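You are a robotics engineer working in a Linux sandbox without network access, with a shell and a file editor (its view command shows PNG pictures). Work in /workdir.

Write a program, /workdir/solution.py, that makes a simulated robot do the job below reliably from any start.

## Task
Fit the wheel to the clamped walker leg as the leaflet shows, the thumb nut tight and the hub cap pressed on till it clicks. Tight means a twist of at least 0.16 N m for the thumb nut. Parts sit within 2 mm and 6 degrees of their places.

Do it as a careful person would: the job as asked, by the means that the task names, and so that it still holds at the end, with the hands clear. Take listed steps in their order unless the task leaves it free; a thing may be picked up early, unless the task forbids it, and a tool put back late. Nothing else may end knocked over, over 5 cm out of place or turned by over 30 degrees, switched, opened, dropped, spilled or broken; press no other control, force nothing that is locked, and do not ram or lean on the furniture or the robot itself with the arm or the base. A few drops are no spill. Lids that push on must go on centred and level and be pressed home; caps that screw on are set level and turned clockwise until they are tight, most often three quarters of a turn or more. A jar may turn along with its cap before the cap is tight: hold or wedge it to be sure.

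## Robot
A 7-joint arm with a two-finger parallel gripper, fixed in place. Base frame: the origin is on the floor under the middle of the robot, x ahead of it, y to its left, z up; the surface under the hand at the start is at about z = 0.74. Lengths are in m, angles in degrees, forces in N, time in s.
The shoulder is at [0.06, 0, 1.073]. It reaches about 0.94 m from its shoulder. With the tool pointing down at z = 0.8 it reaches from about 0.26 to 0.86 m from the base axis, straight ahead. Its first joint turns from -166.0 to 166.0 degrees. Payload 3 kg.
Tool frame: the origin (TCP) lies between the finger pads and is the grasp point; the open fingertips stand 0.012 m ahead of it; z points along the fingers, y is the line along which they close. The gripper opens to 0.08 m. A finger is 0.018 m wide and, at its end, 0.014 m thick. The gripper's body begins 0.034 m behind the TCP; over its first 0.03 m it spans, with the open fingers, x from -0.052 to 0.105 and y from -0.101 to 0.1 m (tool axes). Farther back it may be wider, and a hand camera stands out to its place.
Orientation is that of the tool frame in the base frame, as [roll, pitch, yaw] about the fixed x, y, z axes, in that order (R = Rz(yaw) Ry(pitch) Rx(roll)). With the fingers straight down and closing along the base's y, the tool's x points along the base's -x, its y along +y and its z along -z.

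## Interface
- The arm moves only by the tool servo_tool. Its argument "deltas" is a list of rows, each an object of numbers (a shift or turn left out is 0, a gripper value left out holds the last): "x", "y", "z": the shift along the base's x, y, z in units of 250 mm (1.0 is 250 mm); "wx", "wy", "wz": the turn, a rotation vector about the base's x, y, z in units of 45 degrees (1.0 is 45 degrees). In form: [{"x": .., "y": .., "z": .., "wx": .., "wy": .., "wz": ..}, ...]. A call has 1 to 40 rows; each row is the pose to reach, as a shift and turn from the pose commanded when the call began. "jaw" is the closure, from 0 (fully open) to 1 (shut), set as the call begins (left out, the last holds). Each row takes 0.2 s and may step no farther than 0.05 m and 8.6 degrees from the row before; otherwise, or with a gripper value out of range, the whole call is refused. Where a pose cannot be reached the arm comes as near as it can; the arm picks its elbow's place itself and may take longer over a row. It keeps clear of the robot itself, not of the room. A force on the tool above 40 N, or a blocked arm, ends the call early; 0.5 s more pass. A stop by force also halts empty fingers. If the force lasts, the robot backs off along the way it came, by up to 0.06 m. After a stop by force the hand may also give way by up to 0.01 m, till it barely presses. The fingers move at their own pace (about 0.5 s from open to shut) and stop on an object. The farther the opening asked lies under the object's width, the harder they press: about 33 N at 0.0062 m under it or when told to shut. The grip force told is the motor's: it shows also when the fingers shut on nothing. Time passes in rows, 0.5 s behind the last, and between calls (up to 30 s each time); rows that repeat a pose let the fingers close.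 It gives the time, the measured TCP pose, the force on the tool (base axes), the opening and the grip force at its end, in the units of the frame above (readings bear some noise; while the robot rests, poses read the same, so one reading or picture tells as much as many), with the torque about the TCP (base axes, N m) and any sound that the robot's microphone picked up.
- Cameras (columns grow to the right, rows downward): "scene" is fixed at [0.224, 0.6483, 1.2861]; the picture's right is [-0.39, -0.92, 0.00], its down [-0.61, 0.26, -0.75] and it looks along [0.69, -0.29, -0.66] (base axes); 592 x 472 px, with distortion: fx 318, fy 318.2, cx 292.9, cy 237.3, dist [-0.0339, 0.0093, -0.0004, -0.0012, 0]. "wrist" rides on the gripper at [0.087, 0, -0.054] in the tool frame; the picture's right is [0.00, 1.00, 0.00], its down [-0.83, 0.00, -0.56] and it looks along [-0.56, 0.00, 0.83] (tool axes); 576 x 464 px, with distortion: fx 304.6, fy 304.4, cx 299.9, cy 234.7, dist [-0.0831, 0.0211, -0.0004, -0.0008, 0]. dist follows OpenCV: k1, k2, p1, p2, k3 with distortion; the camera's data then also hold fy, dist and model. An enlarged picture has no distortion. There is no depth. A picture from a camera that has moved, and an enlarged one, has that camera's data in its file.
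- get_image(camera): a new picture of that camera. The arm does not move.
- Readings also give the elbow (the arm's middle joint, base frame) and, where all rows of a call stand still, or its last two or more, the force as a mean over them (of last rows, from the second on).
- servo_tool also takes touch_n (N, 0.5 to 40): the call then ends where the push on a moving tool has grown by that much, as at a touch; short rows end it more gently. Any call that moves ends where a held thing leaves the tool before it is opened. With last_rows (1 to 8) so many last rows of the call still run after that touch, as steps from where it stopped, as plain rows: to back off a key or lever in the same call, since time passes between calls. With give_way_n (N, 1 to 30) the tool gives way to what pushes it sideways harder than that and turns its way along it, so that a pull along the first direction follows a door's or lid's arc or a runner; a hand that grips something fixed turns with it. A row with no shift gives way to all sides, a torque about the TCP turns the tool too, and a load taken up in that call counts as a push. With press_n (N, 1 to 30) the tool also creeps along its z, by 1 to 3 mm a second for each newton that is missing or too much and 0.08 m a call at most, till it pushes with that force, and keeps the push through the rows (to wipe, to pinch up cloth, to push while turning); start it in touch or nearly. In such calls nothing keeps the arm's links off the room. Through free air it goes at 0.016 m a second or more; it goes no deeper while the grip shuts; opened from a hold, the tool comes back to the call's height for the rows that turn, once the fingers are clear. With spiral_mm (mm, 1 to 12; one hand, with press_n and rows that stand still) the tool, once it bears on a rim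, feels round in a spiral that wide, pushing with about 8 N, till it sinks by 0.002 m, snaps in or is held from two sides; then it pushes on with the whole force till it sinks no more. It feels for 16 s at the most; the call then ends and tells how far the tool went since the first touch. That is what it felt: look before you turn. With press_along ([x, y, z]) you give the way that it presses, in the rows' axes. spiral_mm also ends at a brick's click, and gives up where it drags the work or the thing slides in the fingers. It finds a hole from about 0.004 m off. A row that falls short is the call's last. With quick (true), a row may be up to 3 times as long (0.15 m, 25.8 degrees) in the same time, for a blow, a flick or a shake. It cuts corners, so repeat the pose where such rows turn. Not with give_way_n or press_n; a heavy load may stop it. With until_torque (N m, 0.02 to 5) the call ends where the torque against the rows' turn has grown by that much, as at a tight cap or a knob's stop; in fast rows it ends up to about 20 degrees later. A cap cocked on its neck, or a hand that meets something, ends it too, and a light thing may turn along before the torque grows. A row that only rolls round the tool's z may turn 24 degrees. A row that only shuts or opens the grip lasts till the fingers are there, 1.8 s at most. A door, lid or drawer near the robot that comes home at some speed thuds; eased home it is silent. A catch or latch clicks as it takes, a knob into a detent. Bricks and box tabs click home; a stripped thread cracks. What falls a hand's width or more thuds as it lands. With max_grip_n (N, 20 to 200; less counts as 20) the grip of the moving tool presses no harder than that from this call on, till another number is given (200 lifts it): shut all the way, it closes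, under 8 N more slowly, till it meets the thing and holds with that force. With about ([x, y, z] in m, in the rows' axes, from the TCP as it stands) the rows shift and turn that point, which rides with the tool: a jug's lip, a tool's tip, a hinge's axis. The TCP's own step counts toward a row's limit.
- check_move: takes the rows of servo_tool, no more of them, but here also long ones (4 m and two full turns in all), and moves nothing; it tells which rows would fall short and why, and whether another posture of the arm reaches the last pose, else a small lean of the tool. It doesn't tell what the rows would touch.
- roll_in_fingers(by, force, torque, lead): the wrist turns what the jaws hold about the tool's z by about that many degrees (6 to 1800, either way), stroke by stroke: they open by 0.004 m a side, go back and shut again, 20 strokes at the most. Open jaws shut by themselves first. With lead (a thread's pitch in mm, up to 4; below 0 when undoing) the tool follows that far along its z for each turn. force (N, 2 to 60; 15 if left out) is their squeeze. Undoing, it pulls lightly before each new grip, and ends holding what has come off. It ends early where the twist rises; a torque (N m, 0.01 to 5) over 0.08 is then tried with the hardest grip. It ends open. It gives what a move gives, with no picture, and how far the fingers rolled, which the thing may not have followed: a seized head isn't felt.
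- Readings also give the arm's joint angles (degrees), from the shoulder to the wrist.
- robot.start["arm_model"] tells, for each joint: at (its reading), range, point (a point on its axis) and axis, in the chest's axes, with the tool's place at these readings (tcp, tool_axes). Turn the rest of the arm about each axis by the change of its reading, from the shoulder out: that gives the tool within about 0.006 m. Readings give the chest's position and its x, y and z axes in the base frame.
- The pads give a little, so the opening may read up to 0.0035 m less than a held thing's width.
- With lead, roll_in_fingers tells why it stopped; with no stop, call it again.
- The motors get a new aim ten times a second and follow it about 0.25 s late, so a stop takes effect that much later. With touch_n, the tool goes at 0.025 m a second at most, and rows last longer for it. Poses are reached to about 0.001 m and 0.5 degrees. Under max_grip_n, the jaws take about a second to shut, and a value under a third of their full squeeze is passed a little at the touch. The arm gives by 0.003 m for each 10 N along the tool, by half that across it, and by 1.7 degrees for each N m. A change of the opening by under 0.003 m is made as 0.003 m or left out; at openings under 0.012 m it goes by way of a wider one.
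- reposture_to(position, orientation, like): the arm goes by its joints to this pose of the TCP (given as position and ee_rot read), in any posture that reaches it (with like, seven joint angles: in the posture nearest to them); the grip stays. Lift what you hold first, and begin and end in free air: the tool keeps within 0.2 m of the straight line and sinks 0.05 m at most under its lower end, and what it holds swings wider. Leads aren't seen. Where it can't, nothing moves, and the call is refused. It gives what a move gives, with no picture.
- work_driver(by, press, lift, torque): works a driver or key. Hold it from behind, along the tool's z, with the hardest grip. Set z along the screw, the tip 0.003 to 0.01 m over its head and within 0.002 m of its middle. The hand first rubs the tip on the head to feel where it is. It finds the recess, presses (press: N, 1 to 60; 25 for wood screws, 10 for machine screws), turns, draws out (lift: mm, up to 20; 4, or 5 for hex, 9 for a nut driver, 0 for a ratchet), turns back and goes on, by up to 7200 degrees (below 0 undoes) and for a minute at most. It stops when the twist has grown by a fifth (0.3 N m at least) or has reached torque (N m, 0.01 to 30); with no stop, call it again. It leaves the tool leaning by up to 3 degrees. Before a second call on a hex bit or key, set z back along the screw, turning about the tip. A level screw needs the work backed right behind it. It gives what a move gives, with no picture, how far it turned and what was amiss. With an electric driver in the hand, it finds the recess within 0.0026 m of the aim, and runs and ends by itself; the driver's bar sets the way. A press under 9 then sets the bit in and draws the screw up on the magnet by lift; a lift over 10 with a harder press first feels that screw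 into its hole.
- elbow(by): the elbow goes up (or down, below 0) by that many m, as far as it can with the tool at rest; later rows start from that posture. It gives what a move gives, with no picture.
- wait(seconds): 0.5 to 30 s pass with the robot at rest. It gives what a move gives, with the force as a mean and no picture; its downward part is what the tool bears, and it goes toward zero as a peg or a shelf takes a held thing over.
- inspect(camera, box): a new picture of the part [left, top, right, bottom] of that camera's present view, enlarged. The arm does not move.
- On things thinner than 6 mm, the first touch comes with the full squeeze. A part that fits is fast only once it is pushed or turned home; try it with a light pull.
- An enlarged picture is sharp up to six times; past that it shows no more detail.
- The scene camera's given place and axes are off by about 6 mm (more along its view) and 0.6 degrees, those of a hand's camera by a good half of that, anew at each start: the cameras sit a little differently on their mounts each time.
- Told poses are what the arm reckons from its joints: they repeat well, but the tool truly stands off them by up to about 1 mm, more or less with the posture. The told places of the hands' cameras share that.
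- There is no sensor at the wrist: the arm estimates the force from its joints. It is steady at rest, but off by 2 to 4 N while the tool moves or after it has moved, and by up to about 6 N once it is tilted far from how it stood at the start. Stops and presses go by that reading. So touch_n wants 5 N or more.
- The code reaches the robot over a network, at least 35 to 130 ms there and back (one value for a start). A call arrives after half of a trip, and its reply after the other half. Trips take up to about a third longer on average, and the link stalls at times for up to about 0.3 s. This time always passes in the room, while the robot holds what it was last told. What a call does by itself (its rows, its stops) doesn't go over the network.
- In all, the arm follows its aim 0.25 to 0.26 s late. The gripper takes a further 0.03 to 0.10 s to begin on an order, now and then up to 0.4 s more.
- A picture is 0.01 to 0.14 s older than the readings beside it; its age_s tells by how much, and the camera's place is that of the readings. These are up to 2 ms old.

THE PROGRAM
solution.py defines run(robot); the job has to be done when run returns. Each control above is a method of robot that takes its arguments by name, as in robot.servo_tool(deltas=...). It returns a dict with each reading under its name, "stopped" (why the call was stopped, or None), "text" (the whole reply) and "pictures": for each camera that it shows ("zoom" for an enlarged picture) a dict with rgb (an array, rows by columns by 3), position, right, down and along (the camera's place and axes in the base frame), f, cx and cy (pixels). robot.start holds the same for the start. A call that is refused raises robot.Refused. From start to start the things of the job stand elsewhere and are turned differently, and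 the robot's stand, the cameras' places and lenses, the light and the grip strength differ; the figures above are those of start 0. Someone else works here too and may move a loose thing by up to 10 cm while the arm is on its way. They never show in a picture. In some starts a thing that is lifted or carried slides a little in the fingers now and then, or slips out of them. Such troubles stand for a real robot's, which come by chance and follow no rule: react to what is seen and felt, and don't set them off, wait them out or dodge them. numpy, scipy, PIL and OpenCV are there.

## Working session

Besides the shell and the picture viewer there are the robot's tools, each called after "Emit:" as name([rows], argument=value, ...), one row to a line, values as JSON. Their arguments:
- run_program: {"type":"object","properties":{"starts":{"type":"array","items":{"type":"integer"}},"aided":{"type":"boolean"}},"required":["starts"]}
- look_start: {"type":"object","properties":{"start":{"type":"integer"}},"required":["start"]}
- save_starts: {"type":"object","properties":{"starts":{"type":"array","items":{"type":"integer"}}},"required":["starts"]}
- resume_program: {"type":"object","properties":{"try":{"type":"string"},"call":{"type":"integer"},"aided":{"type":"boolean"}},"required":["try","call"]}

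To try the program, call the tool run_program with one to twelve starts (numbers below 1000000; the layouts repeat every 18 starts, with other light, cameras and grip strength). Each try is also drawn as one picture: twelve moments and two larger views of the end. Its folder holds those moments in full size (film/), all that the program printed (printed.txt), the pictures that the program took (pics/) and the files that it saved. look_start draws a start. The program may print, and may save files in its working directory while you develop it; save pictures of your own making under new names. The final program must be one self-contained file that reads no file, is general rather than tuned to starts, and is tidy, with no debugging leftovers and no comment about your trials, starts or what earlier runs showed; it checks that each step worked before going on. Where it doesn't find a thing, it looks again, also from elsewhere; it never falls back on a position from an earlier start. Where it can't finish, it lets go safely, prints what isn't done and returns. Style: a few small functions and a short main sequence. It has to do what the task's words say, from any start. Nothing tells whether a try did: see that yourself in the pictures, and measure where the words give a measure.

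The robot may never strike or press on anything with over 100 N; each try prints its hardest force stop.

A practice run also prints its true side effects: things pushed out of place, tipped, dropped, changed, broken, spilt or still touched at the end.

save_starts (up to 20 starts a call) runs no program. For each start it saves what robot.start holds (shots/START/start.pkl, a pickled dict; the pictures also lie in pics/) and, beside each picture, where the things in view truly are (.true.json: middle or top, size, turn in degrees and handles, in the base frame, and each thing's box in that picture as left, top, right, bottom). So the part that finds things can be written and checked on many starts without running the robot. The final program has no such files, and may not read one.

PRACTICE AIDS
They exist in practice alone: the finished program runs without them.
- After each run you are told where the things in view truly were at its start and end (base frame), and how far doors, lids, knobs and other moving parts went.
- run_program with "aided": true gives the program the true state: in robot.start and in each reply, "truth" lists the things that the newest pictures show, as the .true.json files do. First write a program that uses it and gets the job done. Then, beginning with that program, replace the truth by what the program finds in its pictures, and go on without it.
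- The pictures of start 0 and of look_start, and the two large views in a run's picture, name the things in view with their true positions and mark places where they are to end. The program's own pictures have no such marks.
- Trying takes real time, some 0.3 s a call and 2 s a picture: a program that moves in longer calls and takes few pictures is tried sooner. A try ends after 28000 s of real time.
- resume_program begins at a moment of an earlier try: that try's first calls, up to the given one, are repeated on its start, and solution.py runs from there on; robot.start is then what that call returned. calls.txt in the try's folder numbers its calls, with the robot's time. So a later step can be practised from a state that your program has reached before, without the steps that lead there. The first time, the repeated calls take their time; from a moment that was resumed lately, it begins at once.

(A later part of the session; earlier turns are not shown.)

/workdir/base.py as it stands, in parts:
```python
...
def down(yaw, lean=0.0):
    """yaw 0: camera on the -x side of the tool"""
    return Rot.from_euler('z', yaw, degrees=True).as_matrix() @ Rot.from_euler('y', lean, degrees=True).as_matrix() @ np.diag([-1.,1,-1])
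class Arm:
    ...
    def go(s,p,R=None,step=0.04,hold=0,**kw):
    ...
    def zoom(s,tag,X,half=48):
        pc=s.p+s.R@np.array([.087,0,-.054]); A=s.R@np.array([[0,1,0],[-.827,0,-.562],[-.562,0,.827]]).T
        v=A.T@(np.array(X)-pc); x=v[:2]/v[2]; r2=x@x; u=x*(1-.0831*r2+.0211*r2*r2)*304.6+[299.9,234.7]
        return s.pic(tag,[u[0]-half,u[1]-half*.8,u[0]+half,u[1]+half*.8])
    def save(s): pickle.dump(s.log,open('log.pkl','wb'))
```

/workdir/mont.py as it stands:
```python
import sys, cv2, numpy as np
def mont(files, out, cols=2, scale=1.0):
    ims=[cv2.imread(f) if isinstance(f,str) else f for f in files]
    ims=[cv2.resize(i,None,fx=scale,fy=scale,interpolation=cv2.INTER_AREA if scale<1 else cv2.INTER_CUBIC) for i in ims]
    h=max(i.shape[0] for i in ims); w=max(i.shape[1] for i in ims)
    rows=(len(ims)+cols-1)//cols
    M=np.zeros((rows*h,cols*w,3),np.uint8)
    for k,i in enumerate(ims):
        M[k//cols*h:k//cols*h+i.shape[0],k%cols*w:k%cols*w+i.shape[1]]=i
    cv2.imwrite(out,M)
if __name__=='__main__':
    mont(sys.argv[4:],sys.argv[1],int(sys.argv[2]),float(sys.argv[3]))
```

```bash
cd /workdir; head -42 runs/003_start0/printed.txt|cut -c1-400; ls runs/003_start0 runs/003_start0/pics | head -20; python3 - <<'E'
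import pickle,cv2
from mont import mont
L=pickle.load(open('runs/003_start0/log.pkl','rb'))
z=[l['cam']['rgb'][...,::-1] for l in L]
mont(z[1::2],'pics/m1.png',4,0.8)
mont(z[0::2],'pics/m2.png',4,0.7)
E
```

```text
go [0.5  0.42 1.  ] err mm [ 0.3 -0.1  0.6] deg [-0.1 -0.   0.1] F [-0.9, -2.8, -0.8] w 0.08 0.0 None
t: 1.4
position: [0.5003, 0.4199, 1.0006]
ee_rot: [-179.9, 0.0, -179.9]
ft_force: [-0.9, -2.8, -0.8]
wrist_torque: [0.27, -0.15, -0.22]
grip_width: 0.08
grasp_force: 0.0
joint angles: [39.8, 14.4, 4.1, 110.4, -1.3, 55.3, 44.4]
elbow: [0.1783, 0.1061, 1.3589]
joints allow a turn about the tool's z of: [80.0, -260.0]
chest position: [-0.0, 0.0, 1.073]
chest axes: [[1.0, 0.0, 0.0001], [0.0, 1.0, 0.0001], [-0.0001, -0.0001, 1.0]] dict_keys(['stopped', 'text', 't', 'position', 'ee_rot', 'ft_force', 'wrist_torque', 'grip_width', 'grasp_force', 'joint angles', 'elbow', "joints allow a turn about the tool's z of", 'chest position', 'chest axes', 'pictures']) dict_keys([])
taken dict_keys(['stopped', 'text', 'taken', 'pictures'])
go [0.455 0.295 0.92 ] err mm [ 0.2 -0.2 -0.1] deg [ 0.2 -0.2  0.1] F [1.9, 0.1, 0.3] w 0.08 0.0 None
go [0.455 0.295 0.819] err mm [ 0.1 -0.2  0.1] deg [ 0.1 -0.1  0.1] F [0.8, -1.9, 0.5] w 0.08 0.1 None
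go [0.455 0.295 0.92 ] err mm [ 0.  -0.5  0.2] deg [ 0.1 -0.1  0.1] F [0.6, -0.6, -1.9] w 0.08 0.1 None
go [0.455 0.295 0.92 ] err mm [ 0.1 -0.2  0.3] deg [0.06 0.08 0.3 ] F [0.1, -2.0, -1.3] w 0.08 0.1 None
go [0.455 0.295 0.789] err mm [ 0.2 -0.8 -0.3] deg [0.06 0.08 0.1 ] F [-0.6, -1.4, -0.2] w 0.08 0.0 None
go [0.455 0.295 0.92 ] err mm [-0.3 -0.6  0.3] deg [ 0.22 -0.05  0.1 ] F [0.6, -1.8, -2.2] w 0.08 0.1 None
go [0.455 0.22  0.92 ] err mm [-0.2 -0.1 -0.3] deg [ 0.1 -0.1  0. ] F [0.7, -0.9, -0.2] w 0.08 0.1 None
go [0.455 0.22  0.823] err mm [-0.3 -0.4 -0.2] deg [ 0.  -0.1  0.2] F [0.3, -1.1, -0.6] w 0.08 0.0 None
go [0.455 0.22  0.92 ] err mm [-0.5 -0.6 -0.5] deg [ 0.  -0.2  0.2] F [-0.5, -0.8, -2.7] w 0.08 0.1 None
go [0.455 0.22  0.92 ] err mm [ 0.  -0.2  0.1] deg [0.14 0.01 0.  ] F [0.3, -0.8, -1.5] w 0.08 0.1 None
go [0.455 0.22  0.793] err mm [-0.3 -0.3  0.1] deg [ 0.14  0.01 -0.2 ] F [0.4, -1.3, 0.2] w 0.08 0.1 None
go [0.455 0.22  0.92 ] err mm [-0.5 -0.6 -0.5] deg [ 0.08 -0.06 -0.2 ] F [0.2, -1.3, -3.1] w 0.08 0.1 None
go [0.529 0.388 0.92 ] err mm [ 0.   0.  -0.2] deg [-0.1 -0.2 -0.1] F [-0.9, -1.8, -0.5] w 0.08 0.0 None
go [0.529 0.388 0.823] err mm [ 0.2 -0.6  0.2] deg [0.  0.  0.1] F [-0.9, -1.7, -0.2] w 0.08 0.1 None
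go [0.529 0.388 0.92 ] err mm [-0.2 -0.6  0.3] deg [-0.1 -0.   0.1] F [-1.2, -1.0, -0.3] w 0.08 0.1 None
go [0.529 0.388 0.92 ] err mm [ 0.1 -0.5 -0.1] deg [-0.13 -0.15 -0.  ] F [-0.3, -1.1, 0.0] w 0.08 0.1 None
go [0.529 0.388 0.833] err mm [-0.2 -0.1  0.1] deg [-0.13 -0.15 -0.2 ] F [0.6, -0.7, -0.1] w 0.08 0.1 None
go [0.529 0.388 0.92 ] err mm [-0.1 -0.5  0.2] deg [-0.13 -0.15 -0.2 ] F [-0.5, -1.1, -2.0] w 0.08 0.0 None
go [0.518 0.502 0.92 ] err mm [ 0.3 -1.2 -0.5] deg [ 0.   0.2 -0.2] F [0.6, -1.9, -0.6] w 0.08 0.0 None
go [0.518 0.502 0.822] err mm [ 0.3 -0.3 -0.2] deg [ 0.   0.2 -0.1] F [0.2, -1.4, -0.5] w 0.08 0.0 None
go [0.518 0.502 0.92 ] err mm [ 0.3 -0.5 -0.7] deg [ 0.   0.1 -0. ] F [0.9, -0.8, -2.4] w 0.08 0.0 None
go [0.518 0.502 0.92 ] err mm [-0.2 -0.3  0. ] deg [-0.17  0.27  0.2 ] F [-0.6, -0.8, -0.2] w 0.08 0.2 None
go [0.518 0.502 0.792] err mm [ 0.2 -0.3  0. ] deg [ 0.05  0.22 -0.  ] F [0.4, -0.8, -0.8] w 0.08 0.0 None
go [0.518 0.502 0.92 ] err mm [-0.3 -0.7 -0.4] deg [ 0.05  0.22 -0.  ] F [-0.2, -1.6, -1.7] w 0.08 0.1 None
go [0.525 0.32  0.92 ] err mm [ 0.2 -0.7  0.3] deg [ 0.4 -0.1 -0.4] F [0.0, 0.0, -0.5] w 0.08 0.1 None
go [0.525 0.32  0.825] err mm [-0.2 -0.3  0.4] deg [ 0.3 -0.  -0.1] F [0.4, -1.0, 0.7] w 0.08 0.1 None
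go [0.525 0.32  0.92 ] err mm [-0.2 -0.7 -0.6] deg [ 0.2 -0.  -0.1] F [-0.6, 0.0, -1.2] w 0.08 0.0 None
go [0.525 0.32  0.92 ] err mm [ 0.  -0.2 -0.5] deg [-0.01  0.14  0.1 ] F [-0.1, -1.7, -1.4] w 0.08 0.0 None
runs/003_start0:
calls.txt
film
film.png
log.pkl
pics
printed.txt
solution.py

runs/003_start0/pics:
000_scene.json
000_scene.png
000_wrist.json
000_wrist.png
002_wrist.json
002_wrist.png
005_wrist.json
005_wrist.png
006_zoom.json
006_zoom.png
```

View /workdir/pics/m1.png

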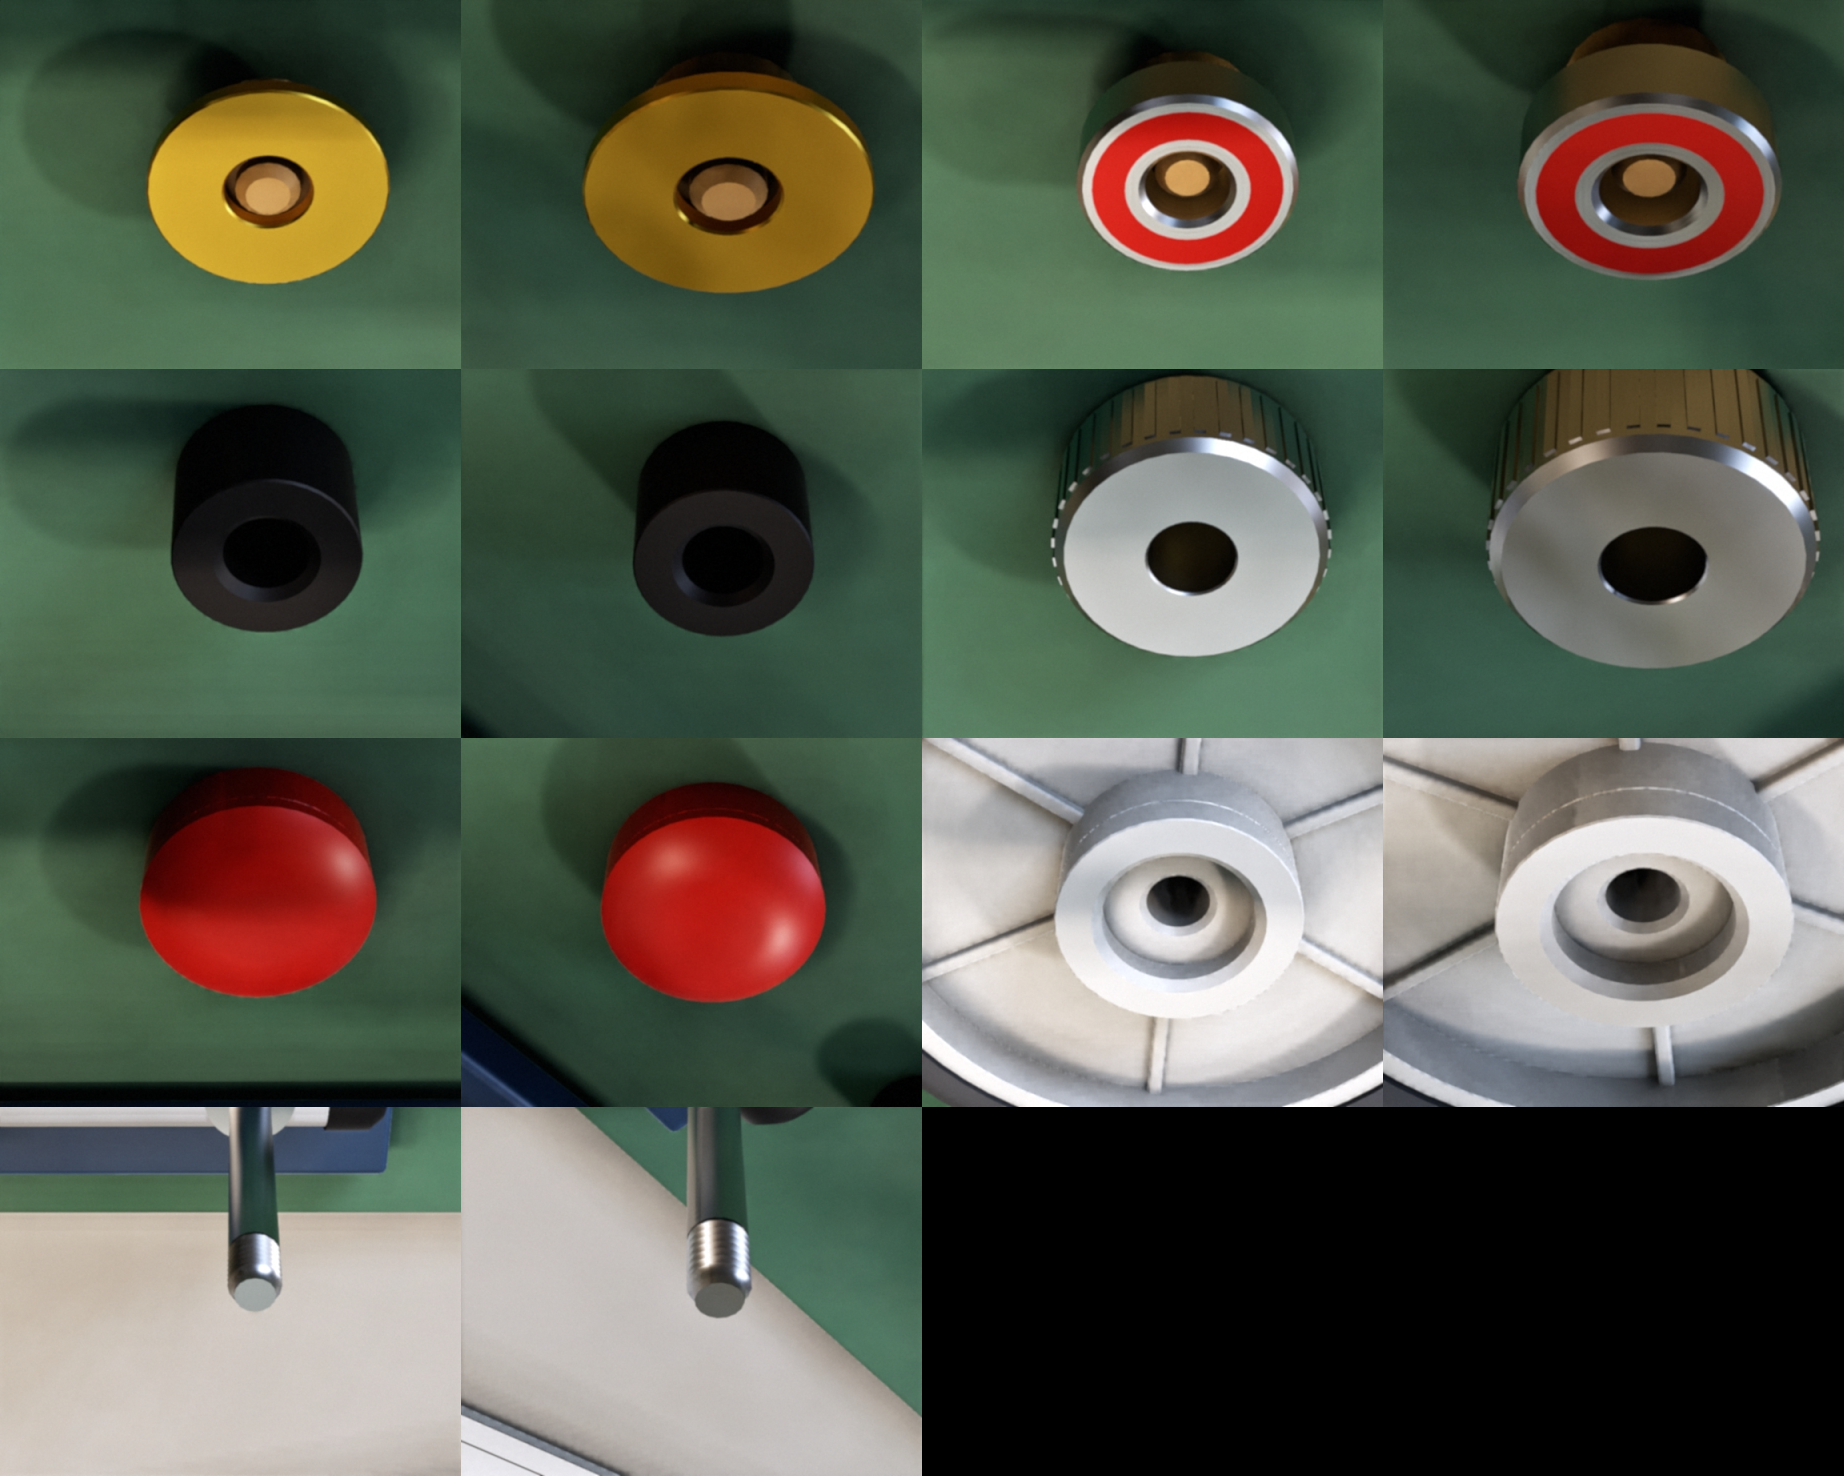

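View /workdir/pics/m2.png

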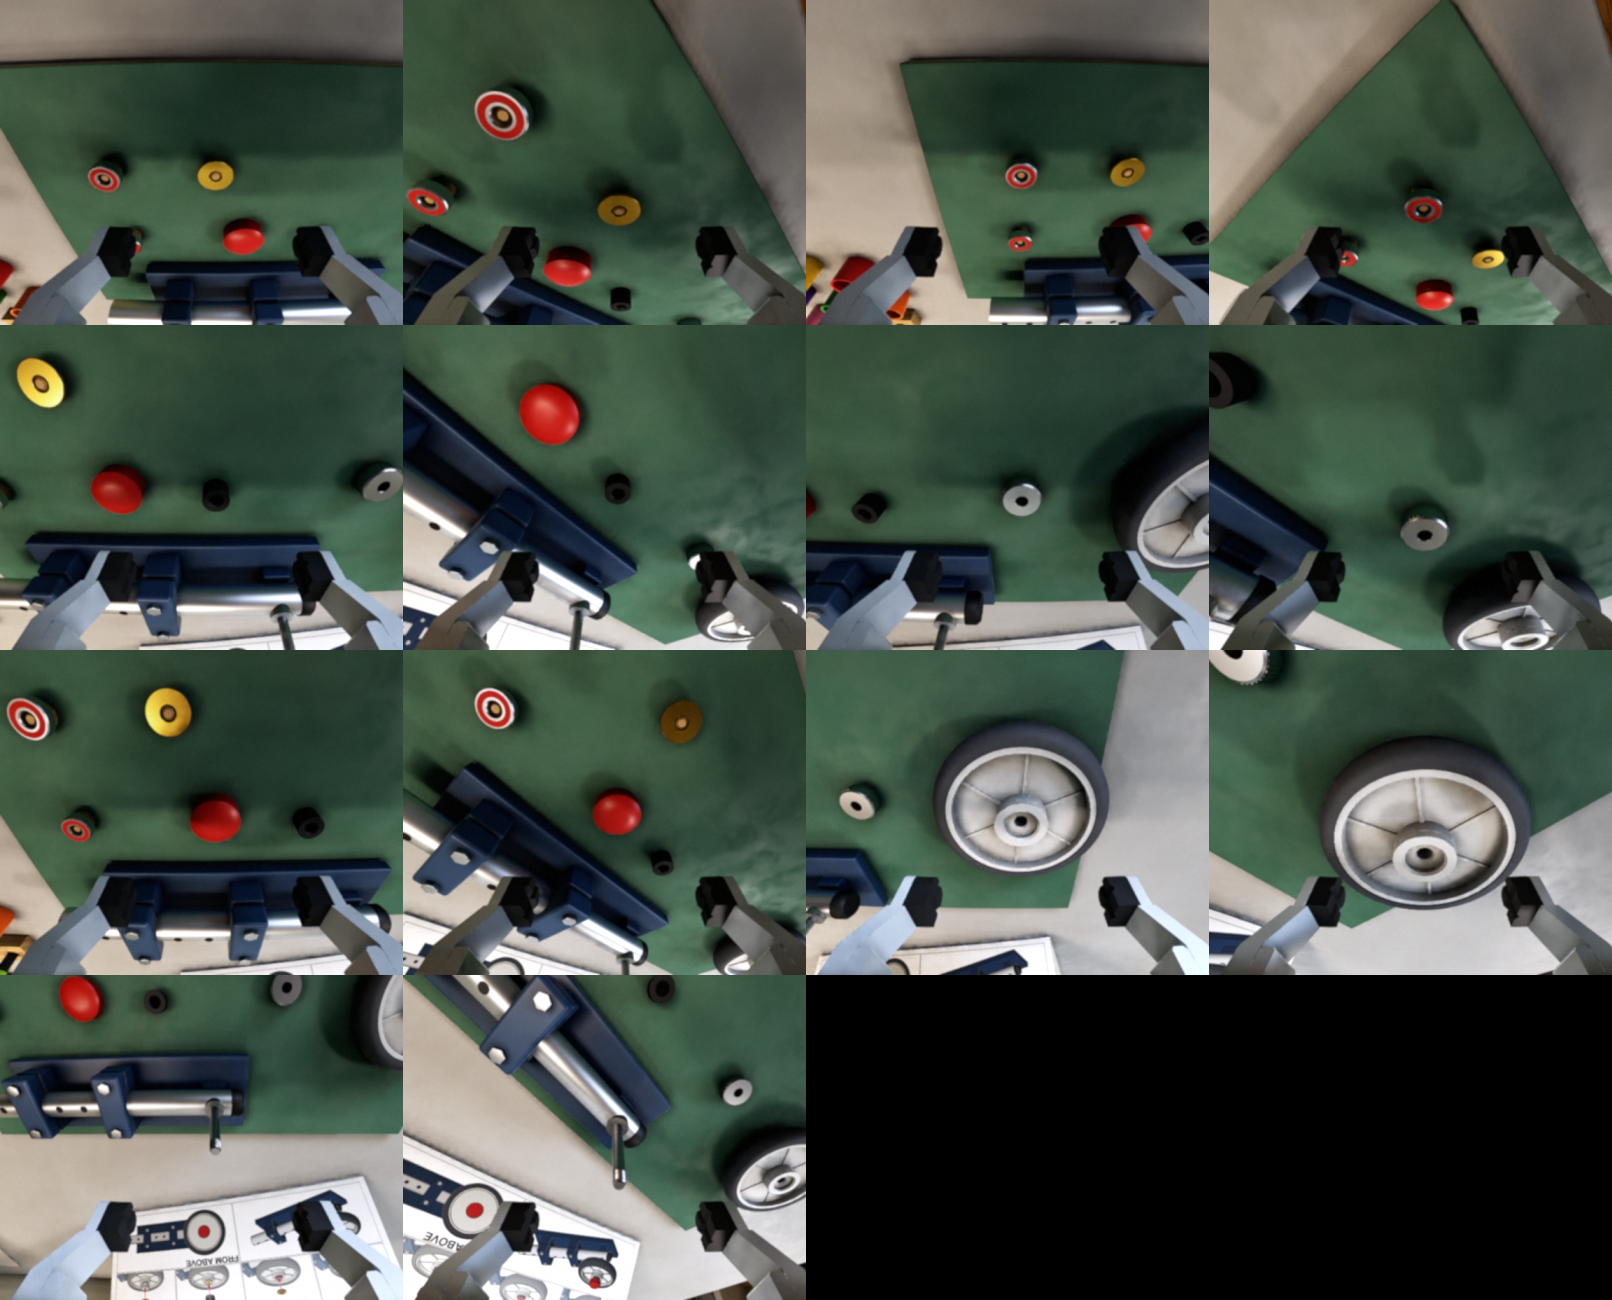

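```bash
cd /workdir; python3 - <<'E'
import pickle,numpy as np
L=pickle.load(open('runs/003_start0/log.pkl','rb'))
np.set_printoptions(precision=4,suppress=True,linewidth=200)
for l in L[:12]:
    c=l['cam']; A=np.array([c['right'],c['down'],c['along']]).T
    print(l['R'].T@(c['position']-l['p']), (l['R'].T@A).T.ravel(), c['f'],c['cx'],c['cy'],c['rgb'].shape)
print(L[0]['cam'].keys(),L[1]['cam'].keys())
E
cat base.py > solution.py; cat >> solution.py <<'E'
def run(robot):
    a=Arm(robot)
    a.go([0.50,0.42,1.0],down(0))
    def view(k,X,yaw,lean,off,half):
        R=down(yaw,lean); p=np.array(X)+down(yaw)@np.array([off[0],off[1],0])+[0,0,off[2]]
        a.go(p,R,hold=2); a.zoom(k,X,half)
    X=[.455,.22,.763]
    a.go([.455,.22,.92],down(0))
    for yaw,lean,off in ((0,0,(0,0,.04)),(0,0,(0,0,.12)),(0,0,(-.06,0,.06)),(0,0,(-.03,.05,.06)),(0,0,(-.03,-.05,.06)),(60,0,(0,0,.07)),(120,0,(0,0,.07)),(0,0,(0,0,.07)),(-50,0,(0,0,.07)),(0,20,(-.03,0,.08)),(0,-15,(0,0,.08))):
        view('bearing',X,yaw,lean,off,48)
    a.go([.455,.22,.92],down(0))
    X=[.615,.443,.864]
    a.go([.615,.443,.92],down(0))
    for yaw,lean,off in ((0,0,(0,0,.02)),(0,0,(0,0,.06)),(0,0,(-.06,0,.03)),(60,0,(0,0,.03)),(120,0,(0,0,.03)),(0,0,(0,0,.03)),(-50,0,(0,0,.03))):
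        view('axle',X,yaw,lean,off,48)
        a.zoom('axle2',np.array(X)-[0,0,.035],90)
    a.go([.615,.443,.95],down(0))
    for k,X in dict(washer=[.455,.295,.759],sleeve=[.529,.388,.763],nut=[.518,.502,.762],cap=[.525,.32,.765],wheel=[.522,.63,.783]).items():
        a.go([X[0],X[1],.92],down(0))
        view(k,X,0,0,(-.07,0,.12),48)
        if k=='wheel': a.zoom(k,X,140)
        view(k,X,0,0,(.0,0,.04),60)
        if k=='wheel': a.zoom(k,X,170)
        a.go([X[0],X[1],.92],down(0))
    a.save()
E
```

```text
[ 0.0865 -0.0011 -0.052 ] [-0.0013  1.     -0.0013 -0.8269 -0.0019 -0.5625 -0.5625  0.0004  0.8268] 304.6 299.9 234.7 (464, 576, 3)
[ 0.0865 -0.0011 -0.052 ] [-0.0013  1.     -0.0013 -0.8269 -0.0019 -0.5625 -0.5625  0.0004  0.8268] 1812.6 287.1 135.6 (461, 576, 3)
[ 0.0874 -0.0006 -0.0521] [-0.0023  1.     -0.0007 -0.8255 -0.0023 -0.5644 -0.5644 -0.0008  0.8255] 304.6 299.9 234.7 (464, 576, 3)
[ 0.0874 -0.0006 -0.0521] [-0.0023  1.     -0.0006 -0.8255 -0.0023 -0.5645 -0.5645 -0.0008  0.8254] 1806.2 281.1 -155.1 (461, 576, 3)
[ 0.0863 -0.0009 -0.0526] [-0.0021  1.     -0.0024 -0.8266 -0.0031 -0.5629 -0.5629  0.0008  0.8266] 304.6 299.9 234.7 (464, 576, 3)
[ 0.0864 -0.0009 -0.0526] [-0.0021  1.     -0.0024 -0.8265 -0.0031 -0.5629 -0.5629  0.0008  0.8265] 1812.6 287.3 129.6 (461, 576, 3)
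[ 0.0875 -0.0007 -0.0523] [-0.002   1.     -0.0007 -0.8259 -0.002  -0.5639 -0.5638 -0.0006  0.8259] 304.6 299.9 234.7 (464, 576, 3)
[ 0.0875 -0.0007 -0.0523] [-0.002   1.     -0.0007 -0.8259 -0.002  -0.5639 -0.5638 -0.0005  0.8259] 1793.5 293.0 -149.4 (461, 576, 3)
[ 0.0867 -0.0008 -0.0522] [-0.0017  1.     -0.0013 -0.8268 -0.0022 -0.5624 -0.5624  0.      0.8268] 304.6 299.9 234.7 (464, 576, 3)
[ 0.0867 -0.0008 -0.0522] [-0.0017  1.     -0.0012 -0.8268 -0.0021 -0.5625 -0.5624  0.      0.8268] 1812.6 281.1 135.6 (461, 576, 3)
[ 0.0875 -0.0007 -0.0526] [-0.0017  1.     -0.001  -0.8259 -0.002  -0.5638 -0.5638 -0.0001  0.826 ] 304.6 299.9 234.7 (464, 576, 3)
[ 0.0875 -0.0007 -0.0526] [-0.0018  1.     -0.0009 -0.8259 -0.002  -0.5638 -0.5639 -0.0002  0.826 ] 1819.8 287.1 204.4 (461, 576, 3)
dict_keys(['position', 'right', 'down', 'along', 'f', 'cx', 'cy', 'fy', 'dist', 'model', 'age_s', 'rgb']) dict_keys(['position', 'right', 'down', 'along', 'f', 'cx', 'cy', 'age_s', 'rgb'])
```

Emit:
run_program(starts=[0])

```text
start 0: the program ran to its end; ended at 85 s after 80 calls; force stops 0; side effects: none; picture: runs/004_start0/film.png
truly, at the start (base frame, m): spacer sleeve middle [0.529, 0.388, 0.756], turned 49.0 degrees; wheel bearing middle [0.455, 0.22, 0.759], turned -90.0 degrees; walker wheel middle [0.522, 0.63, 0.766], turned -5.0 degrees; wheel bearing middle [0.53, 0.22, 0.759], turned -90.0 degrees; brass washer middle [0.455, 0.295, 0.758], turned -90.0 degrees; thumb nut middle [0.518, 0.502, 0.755], turned 47.0 degrees; hub cap middle [0.525, 0.32, 0.757], turned -90.0 degrees; clamped walker leg middle [0.615, 0.333, 0.806], turned -90.0 degrees; wheel kit board middle [0.53, 0.42, 0.75], turned -90.0 degrees; day cup middle [0.61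, 0.026, 0.755], turned -90.0 degrees
truly, at the end (base frame, m): spacer sleeve middle [0.529, 0.388, 0.756], turned 49.0 degrees; wheel bearing middle [0.455, 0.22, 0.759], turned -90.0 degrees; walker wheel middle [0.522, 0.63, 0.766], turned -5.0 degrees; brass washer middle [0.455, 0.295, 0.758], turned -90.0 degrees; thumb nut middle [0.518, 0.502, 0.755], turned 47.0 degrees; hub cap middle [0.439, 0.361, 0.757], turned -87.0 degrees; wheel kit board middle [0.53, 0.42, 0.75], turned -90.0 degrees; clamped walker leg middle [0.615, 0.333, 0.806], turned -90.0 degrees; walker wheel leaflet middle [0.896, 0.491, 0.873], turned -77.0 degrees

go [0.615 0.443 0.894] err mm [-0.1 -0.5 -0.1] deg [-0.17 -0.1   0.  ] F [0.8, -0.9, -0.3] w 0.08 0.0 None
go [0.615 0.443 0.894] err mm [ 0.  -0.1 -0.2] deg [0.2 0.  0. ] F [0.0, -0.9, -0.4] w 0.08 0.1 None
go [0.615 0.443 0.894] err mm [ 0.3  0.  -0.4] deg [ 0.08  0.06 -0.1 ] F [-0.1, -1.5, -1.2] w 0.08 0.0 None
go [0.615 0.443 0.95 ] err mm [-0.4  0.1 -0.1] deg [-0.1 -0.2  0.2] F [0.1, -1.4, -1.5] w 0.08 0.0 None
go [0.455 0.295 0.92 ] err mm [-0.6 -0.2 -0.3] deg [-0.  -0.4 -0.1] F [1.3, -0.6, -1.1] w 0.08 0.1 None
go [0.525 0.295 0.879] err mm [ 0.5 -0.4 -0.1] deg [-0.1 -0.2 -0.1] F [0.4, -0.8, -1.2] w 0.08 0.0 None
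go [0.455 0.295 0.799] err mm [-0.2 -0.3 -0.6] deg [-0.1 -0.2 -0.1] F [0.3, -1.3, 0.4] w 0.08 0.0 None
go [0.455 0.295 0.92 ] err mm [-0.5 -0.6 -0.1] deg [ 0.2 -0.  -0.1] F [-0.7, -0.9, -3.3] w 0.08 0.1 None
go [0.529 0.388 0.92 ] err mm [0.  0.3 0. ] deg [ 0.   0.2 -0.1] F [-0.2, -2.1, -1.6] w 0.08 0.1 None
go [0.599 0.388 0.883] err mm [ 0.1 -0.4 -0.3] deg [ 0.2  0.1 -0.1] F [0.5, -0.9, -1.3] w 0.08 0.1 None
go [0.529 0.388 0.803] err mm [ 0.2 -0.1  0.3] deg [ 0.2 -0.  -0.1] F [0.3, -2.0, -0.9] w 0.08 0.1 None
go [0.529 0.388 0.92 ] err mm [-0.7 -0.6 -0.6] deg [0.2 0.  0. ] F [0.2, -1.4, -1.8] w 0.08 0.0 None
go [0.518 0.502 0.92 ] err mm [ 0.5  0.2 -0.1] deg [ 0.   0.1 -0.1] F [0.6, -0.9, -0.7] w 0.08 0.0 None
go [0.588 0.502 0.882] err mm [ 0.5 -1.  -0.6] deg [ 0.2  0.1 -0.1] F [0.7, -1.5, -1.0] w 0.08 0.1 None
go [0.518 0.502 0.802] err mm [ 0.  -0.8  0. ] deg [ 0.2 -0.  -0.1] F [0.9, 0.1, -1.1] w 0.08 0.0 None
go [0.518 0.502 0.92 ] err mm [ 0.  -0.3 -0.1] deg [0.2 0.  0. ] F [0.6, -2.1, -0.6] w 0.08 0.0 None
go [0.525 0.32  0.92 ] err mm [-0.5 -0.6  0. ] deg [0.3 0.  0. ] F [-1.1, 0.0, -0.5] w 0.08 0.0 None
go [0.595 0.32  0.885] err mm [ 0.1 -0.6 -0.3] deg [ 0.2  0.1 -0.1] F [-0.7, -0.8, -0.7] w 0.08 0.1 None
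go [0.525 0.32  0.805] err mm [ 0.4 -0.7  0. ] deg [ 0.2 -0.  -0.1] F [0.2, -0.8, -0.2] w 0.08 0.0 None
go [0.525 0.32  0.92 ] err mm [-0.3 -0.7 -0.4] deg [ 0.1 -0.  -0.1] F [-1.4, -1.7, -1.5] w 0.08 0.1 None
go [0.522 0.63  0.92 ] err mm [-0.1 -0.4  0.4] deg [ 0.2  0.1 -0.1] F [-0.3, -1.5, -0.4] w 0.08 0.1 None
go [0.592 0.63  0.903] err mm [-28.5  -1.    6.6] deg [ 0.2  0.1 -0.1] F [0.2, -1.7, 1.6] w 0.08 0.1 None
go [0.522 0.63  0.823] err mm [-28.5  -0.9   7.3] deg [ 0.2  0.1 -0.1] F [0.3, -1.7, -0.8] w 0.08 0.1 None
go [0.522 0.63  0.92 ] err mm [-29.   -1.5   6.6] deg [ 0.2  0.1 -0.1] F [0.3, -1.6, -0.7] w 0.08 0.0 None
```

```bash
cd /workdir; grep -n -i -B1 -A3 "short\|0.592" runs/004_start0/calls.txt | cut -c1-300 | head -20; python3 - <<'E'
import pickle,numpy as np
from scipy.spatial.transform import Rotation as Rot
from mont import mont
L=pickle.load(open('runs/004_start0/log.pkl','rb'))
np.set_printoptions(precision=2,suppress=True,linewidth=200)
A0=np.array([[0,1,0],[-.827,0,-.562],[-.562,0,.827]]).T
for l in L:
    c=l['cam']; A=np.array([c['right'],c['down'],c['along']]).T
    print(l['tag'],l['R'].T@(c['position']-l['p'])*1e3, Rot.from_matrix(l['R'].T@A@A0.T).as_rotvec(degrees=True),Rot.from_matrix(l['R']).as_euler('xyz',degrees=True),l['q'])
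z=[l['cam']['rgb'][...,::-1] for l in L]
mont(z[11:25],'pics/m1.png',5,0.65)
E
```

```text
bearing [ 86.51  -0.96 -52.05] [-0.04 -0.04  0.09] [ 179.9    0.1 -179.9] [29.9, 16.8, -0.7, 145.9, 0.7, 17.3, 28.4]
bearing [ 86.71  -1.25 -52.35] [-0.15 -0.02  0.08] [-180.     0.1 -179.9] [29.9, 3.6, -0.8, 146.8, 0.1, 29.4, 28.9]
bearing [ 86.41  -0.75 -52.35] [-0.15 -0.01  0.1 ] [-180.     0.1 -179.9] [29.5, 19.2, -3.4, 136.2, 2.7, 24.6, 23.8]
bearing [ 86.61  -1.55 -51.95] [-0.15 -0.01  0.08] [-180.     0.1 -179.9] [34.8, 19.0, -2.2, 136.5, 1.7, 24.4, 31.1]
bearing [ 86.51  -0.96 -52.25] [-0.06 -0.03  0.13] [ 179.9    0.1 -179.9] [26.3, 14.0, -4.0, 145.4, 2.8, 20.6, 19.7]
bearing [ 87.16  -0.69 -52.25] [-0.07 -0.08  0.17] [-180.    -0.1 -120.2] [20.7, 11.9, 7.6, 146.3, -4.3, 22.1, -27.6]
bearing [ 87.43   0.39 -52.3 ] [ 0.13 -0.05  0.15] [179.8   0.  -60.1] [10.2, 12.4, 17.2, 146.3, -9.7, 22.3, -83.8]
bearing [ 86.2   -0.63 -52.2 ] [-0.09 -0.01  0.13] [ 179.7    0.  -179.8] [28.8, 11.7, 0.2, 146.6, 0.6, 21.7, 28.3]
bearing [ 85.97  -0.43 -52.2 ] [-0.12  0.04  0.11] [-179.9   -0.2  130. ] [36.8, 11.8, -7.0, 146.4, 4.3, 22.1, 75.9]
bearing [ 86.14  -1.02 -52.3 ] [-0.17 -0.07  0.03] [179.9 -19.9 179.9] [25.1, 19.2, -0.1, 128.0, 10.8, 51.4, 16.9]
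bearing [ 86.76  -0.94 -52.17] [-0.1   0.01  0.17] [ 179.9   15.2 -179.9] [47.7, 10.3, -21.9, 152.5, -33.3, 5.1, 59.4]
axle [ 86.5  -0.8 -52. ] [-0.11 -0.    0.14] [180.   0. 180.] [41.9, 40.5, -4.1, 87.2, 3.4, 52.4, 36.8]
axle2 [ 86.5  -0.8 -52. ] [-0.11 -0.    0.14] [180.   0. 180.] [41.9, 40.5, -4.1, 87.2, 3.4, 52.4, 36.8]
axle [ 86.5  -1.  -52.1] [-0.11 -0.02  0.14] [180.   0. 180.] [41.9, 37.2, -4.1, 86.6, 3.0, 56.4, 37.0]
axle2 [ 86.5  -1.  -52. ] [-0.11 -0.01  0.13] [180.   0. 180.] [41.9, 37.2, -4.1, 86.6, 3.0, 56.4, 37.0]
axle [ 86.8   -0.65 -52.3 ] [-0.11 -0.    0.06] [180.    0.  179.9] [38.4, 49.6, -4.0, 69.5, 3.5, 61.0, 34.2]
axle2 [ 86.8   -0.65 -52.3 ] [-0.11 -0.01  0.06] [180.    0.  179.9] [38.4, 49.6, -4.0, 69.5, 3.5, 61.0, 34.2]
axle [ 87.34  -0.47 -52.2 ] [-0.05 -0.17  0.07] [ 180.     0.  -120.1] [32.7, 39.8, 7.3, 87.2, -5.8, 53.4, -18.2]
axle2 [ 87.29  -0.55 -52.2 ] [-0.05 -0.17  0.09] [ 180.     0.  -120.1] [32.7, 39.8, 7.3, 87.2, -5.8, 53.4, -18.2]
axle [ 87.48   0.4  -52.19] [ 0.09 -0.09  0.13] [-180.    -0.2  -60. ] [24.1, 41.1, 18.1, 86.9, -14.8, 54.4, -73.2]
axle2 [ 87.48   0.4  -52.29] [ 0.1  -0.1   0.14] [-180.    -0.2  -60. ] [24.1, 41.1, 18.1, 86.9, -14.8, 54.4, -73.2]
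axle [ 86.4   -0.92 -52.3 ] [-0.07 -0.03  0.13] [179.8   0.  180. ] [41.6, 39.6, -3.8, 87.2, 3.1, 53.2, 36.8]
axle2 [ 86.3   -1.02 -52.3 ] [-0.07 -0.03  0.12] [179.8   0.  180. ] [41.6, 39.6, -3.8, 87.2, 3.1, 53.2, 36.8]
axle [ 86.07  -0.72 -52.15] [-0.06  0.01  0.06] [180.   -0.1 129.9] [48.4, 40.4, -12.3, 86.9, 9.9, 53.9, 83.2]
axle2 [ 86.07  -0.72 -52.15] [-0.05  0.01  0.05] [180.   -0.1 129.9] [48.4, 40.4, -12.3, 86.9, 9.9, 53.9, 83.2]
washer [ 86.72  -0.94 -52.3 ] [-0.07 -0.05  0.1 ] [-179.9    0.2  179.9] [40.3, 17.4, -7.8, 127.3, 3.7, 35.5, 29.9]
washer [ 86.42  -1.04 -52.4 ] [-0.08 -0.02  0.09] [-179.9    0.2  179.9] [42.8, 21.7, -5.3, 138.0, 5.0, 20.4, 33.3]
sleeve [ 86.59  -1.17 -52.45] [-0.08 -0.11  0.05] [179.8  -0.1 179.9] [40.0, 32.9, -4.8, 100.7, 3.9, 46.5, 33.3]
sleeve [ 86.4   -0.97 -52.1 ] [-0.1   0.    0.08] [179.8   0.  179.9] [44.8, 34.0, -5.2, 113.6, 5.7, 32.6, 35.7]
nut [ 86.69  -0.87 -52.25] [-0.09 -0.07  0.1 ] [179.8  -0.1 179.9] [46.2, 44.0, -3.6, 81.3, 3.3, 54.7, 41.8]
nut [ 86.3   -0.87 -52.3 ] [-0.11  0.02  0.09] [179.8   0.  179.9] [49.9, 43.5, -2.7, 95.7, 3.1, 40.7, 45.7]
cap [ 86.49  -1.07 -51.65] [-0.06 -0.1   0.07] [179.8  -0.1 179.9] [38.9, 26.8, -8.5, 110.9, 5.9, 42.6, 27.0]
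cap [ 86.6   -1.07 -52.  ] [-0.08 -0.    0.09] [179.8   0.  179.9] [41.4, 28.6, -6.5, 123.5, 6.9, 28.2, 29.6]
wheel [ 86.29  -0.77 -52.35] [-0.1  -0.06  0.11] [179.8  -0.1 179.9] [52.1, 74.4, -3.8, 22.3, 3.9, 83.3, 50.8]
wheel [ 86.29  -0.77 -52.35] [-0.1  -0.06  0.11] [179.8  -0.1 179.9] [52.1, 74.4, -3.8, 22.3, 3.9, 83.3, 50.8]
wheel [ 86.69  -1.07 -52.05] [-0.14 -0.07  0.1 ] [179.8  -0.1 179.9] [57.0, 56.5, -2.5, 66.7, 2.7, 56.6, 54.2]
wheel [ 86.69  -1.07 -51.95] [-0.13 -0.06  0.09] [179.8  -0.1 179.9] [57.0, 56.5, -2.5, 66.7, 2.7, 56.6, 54.2]
```

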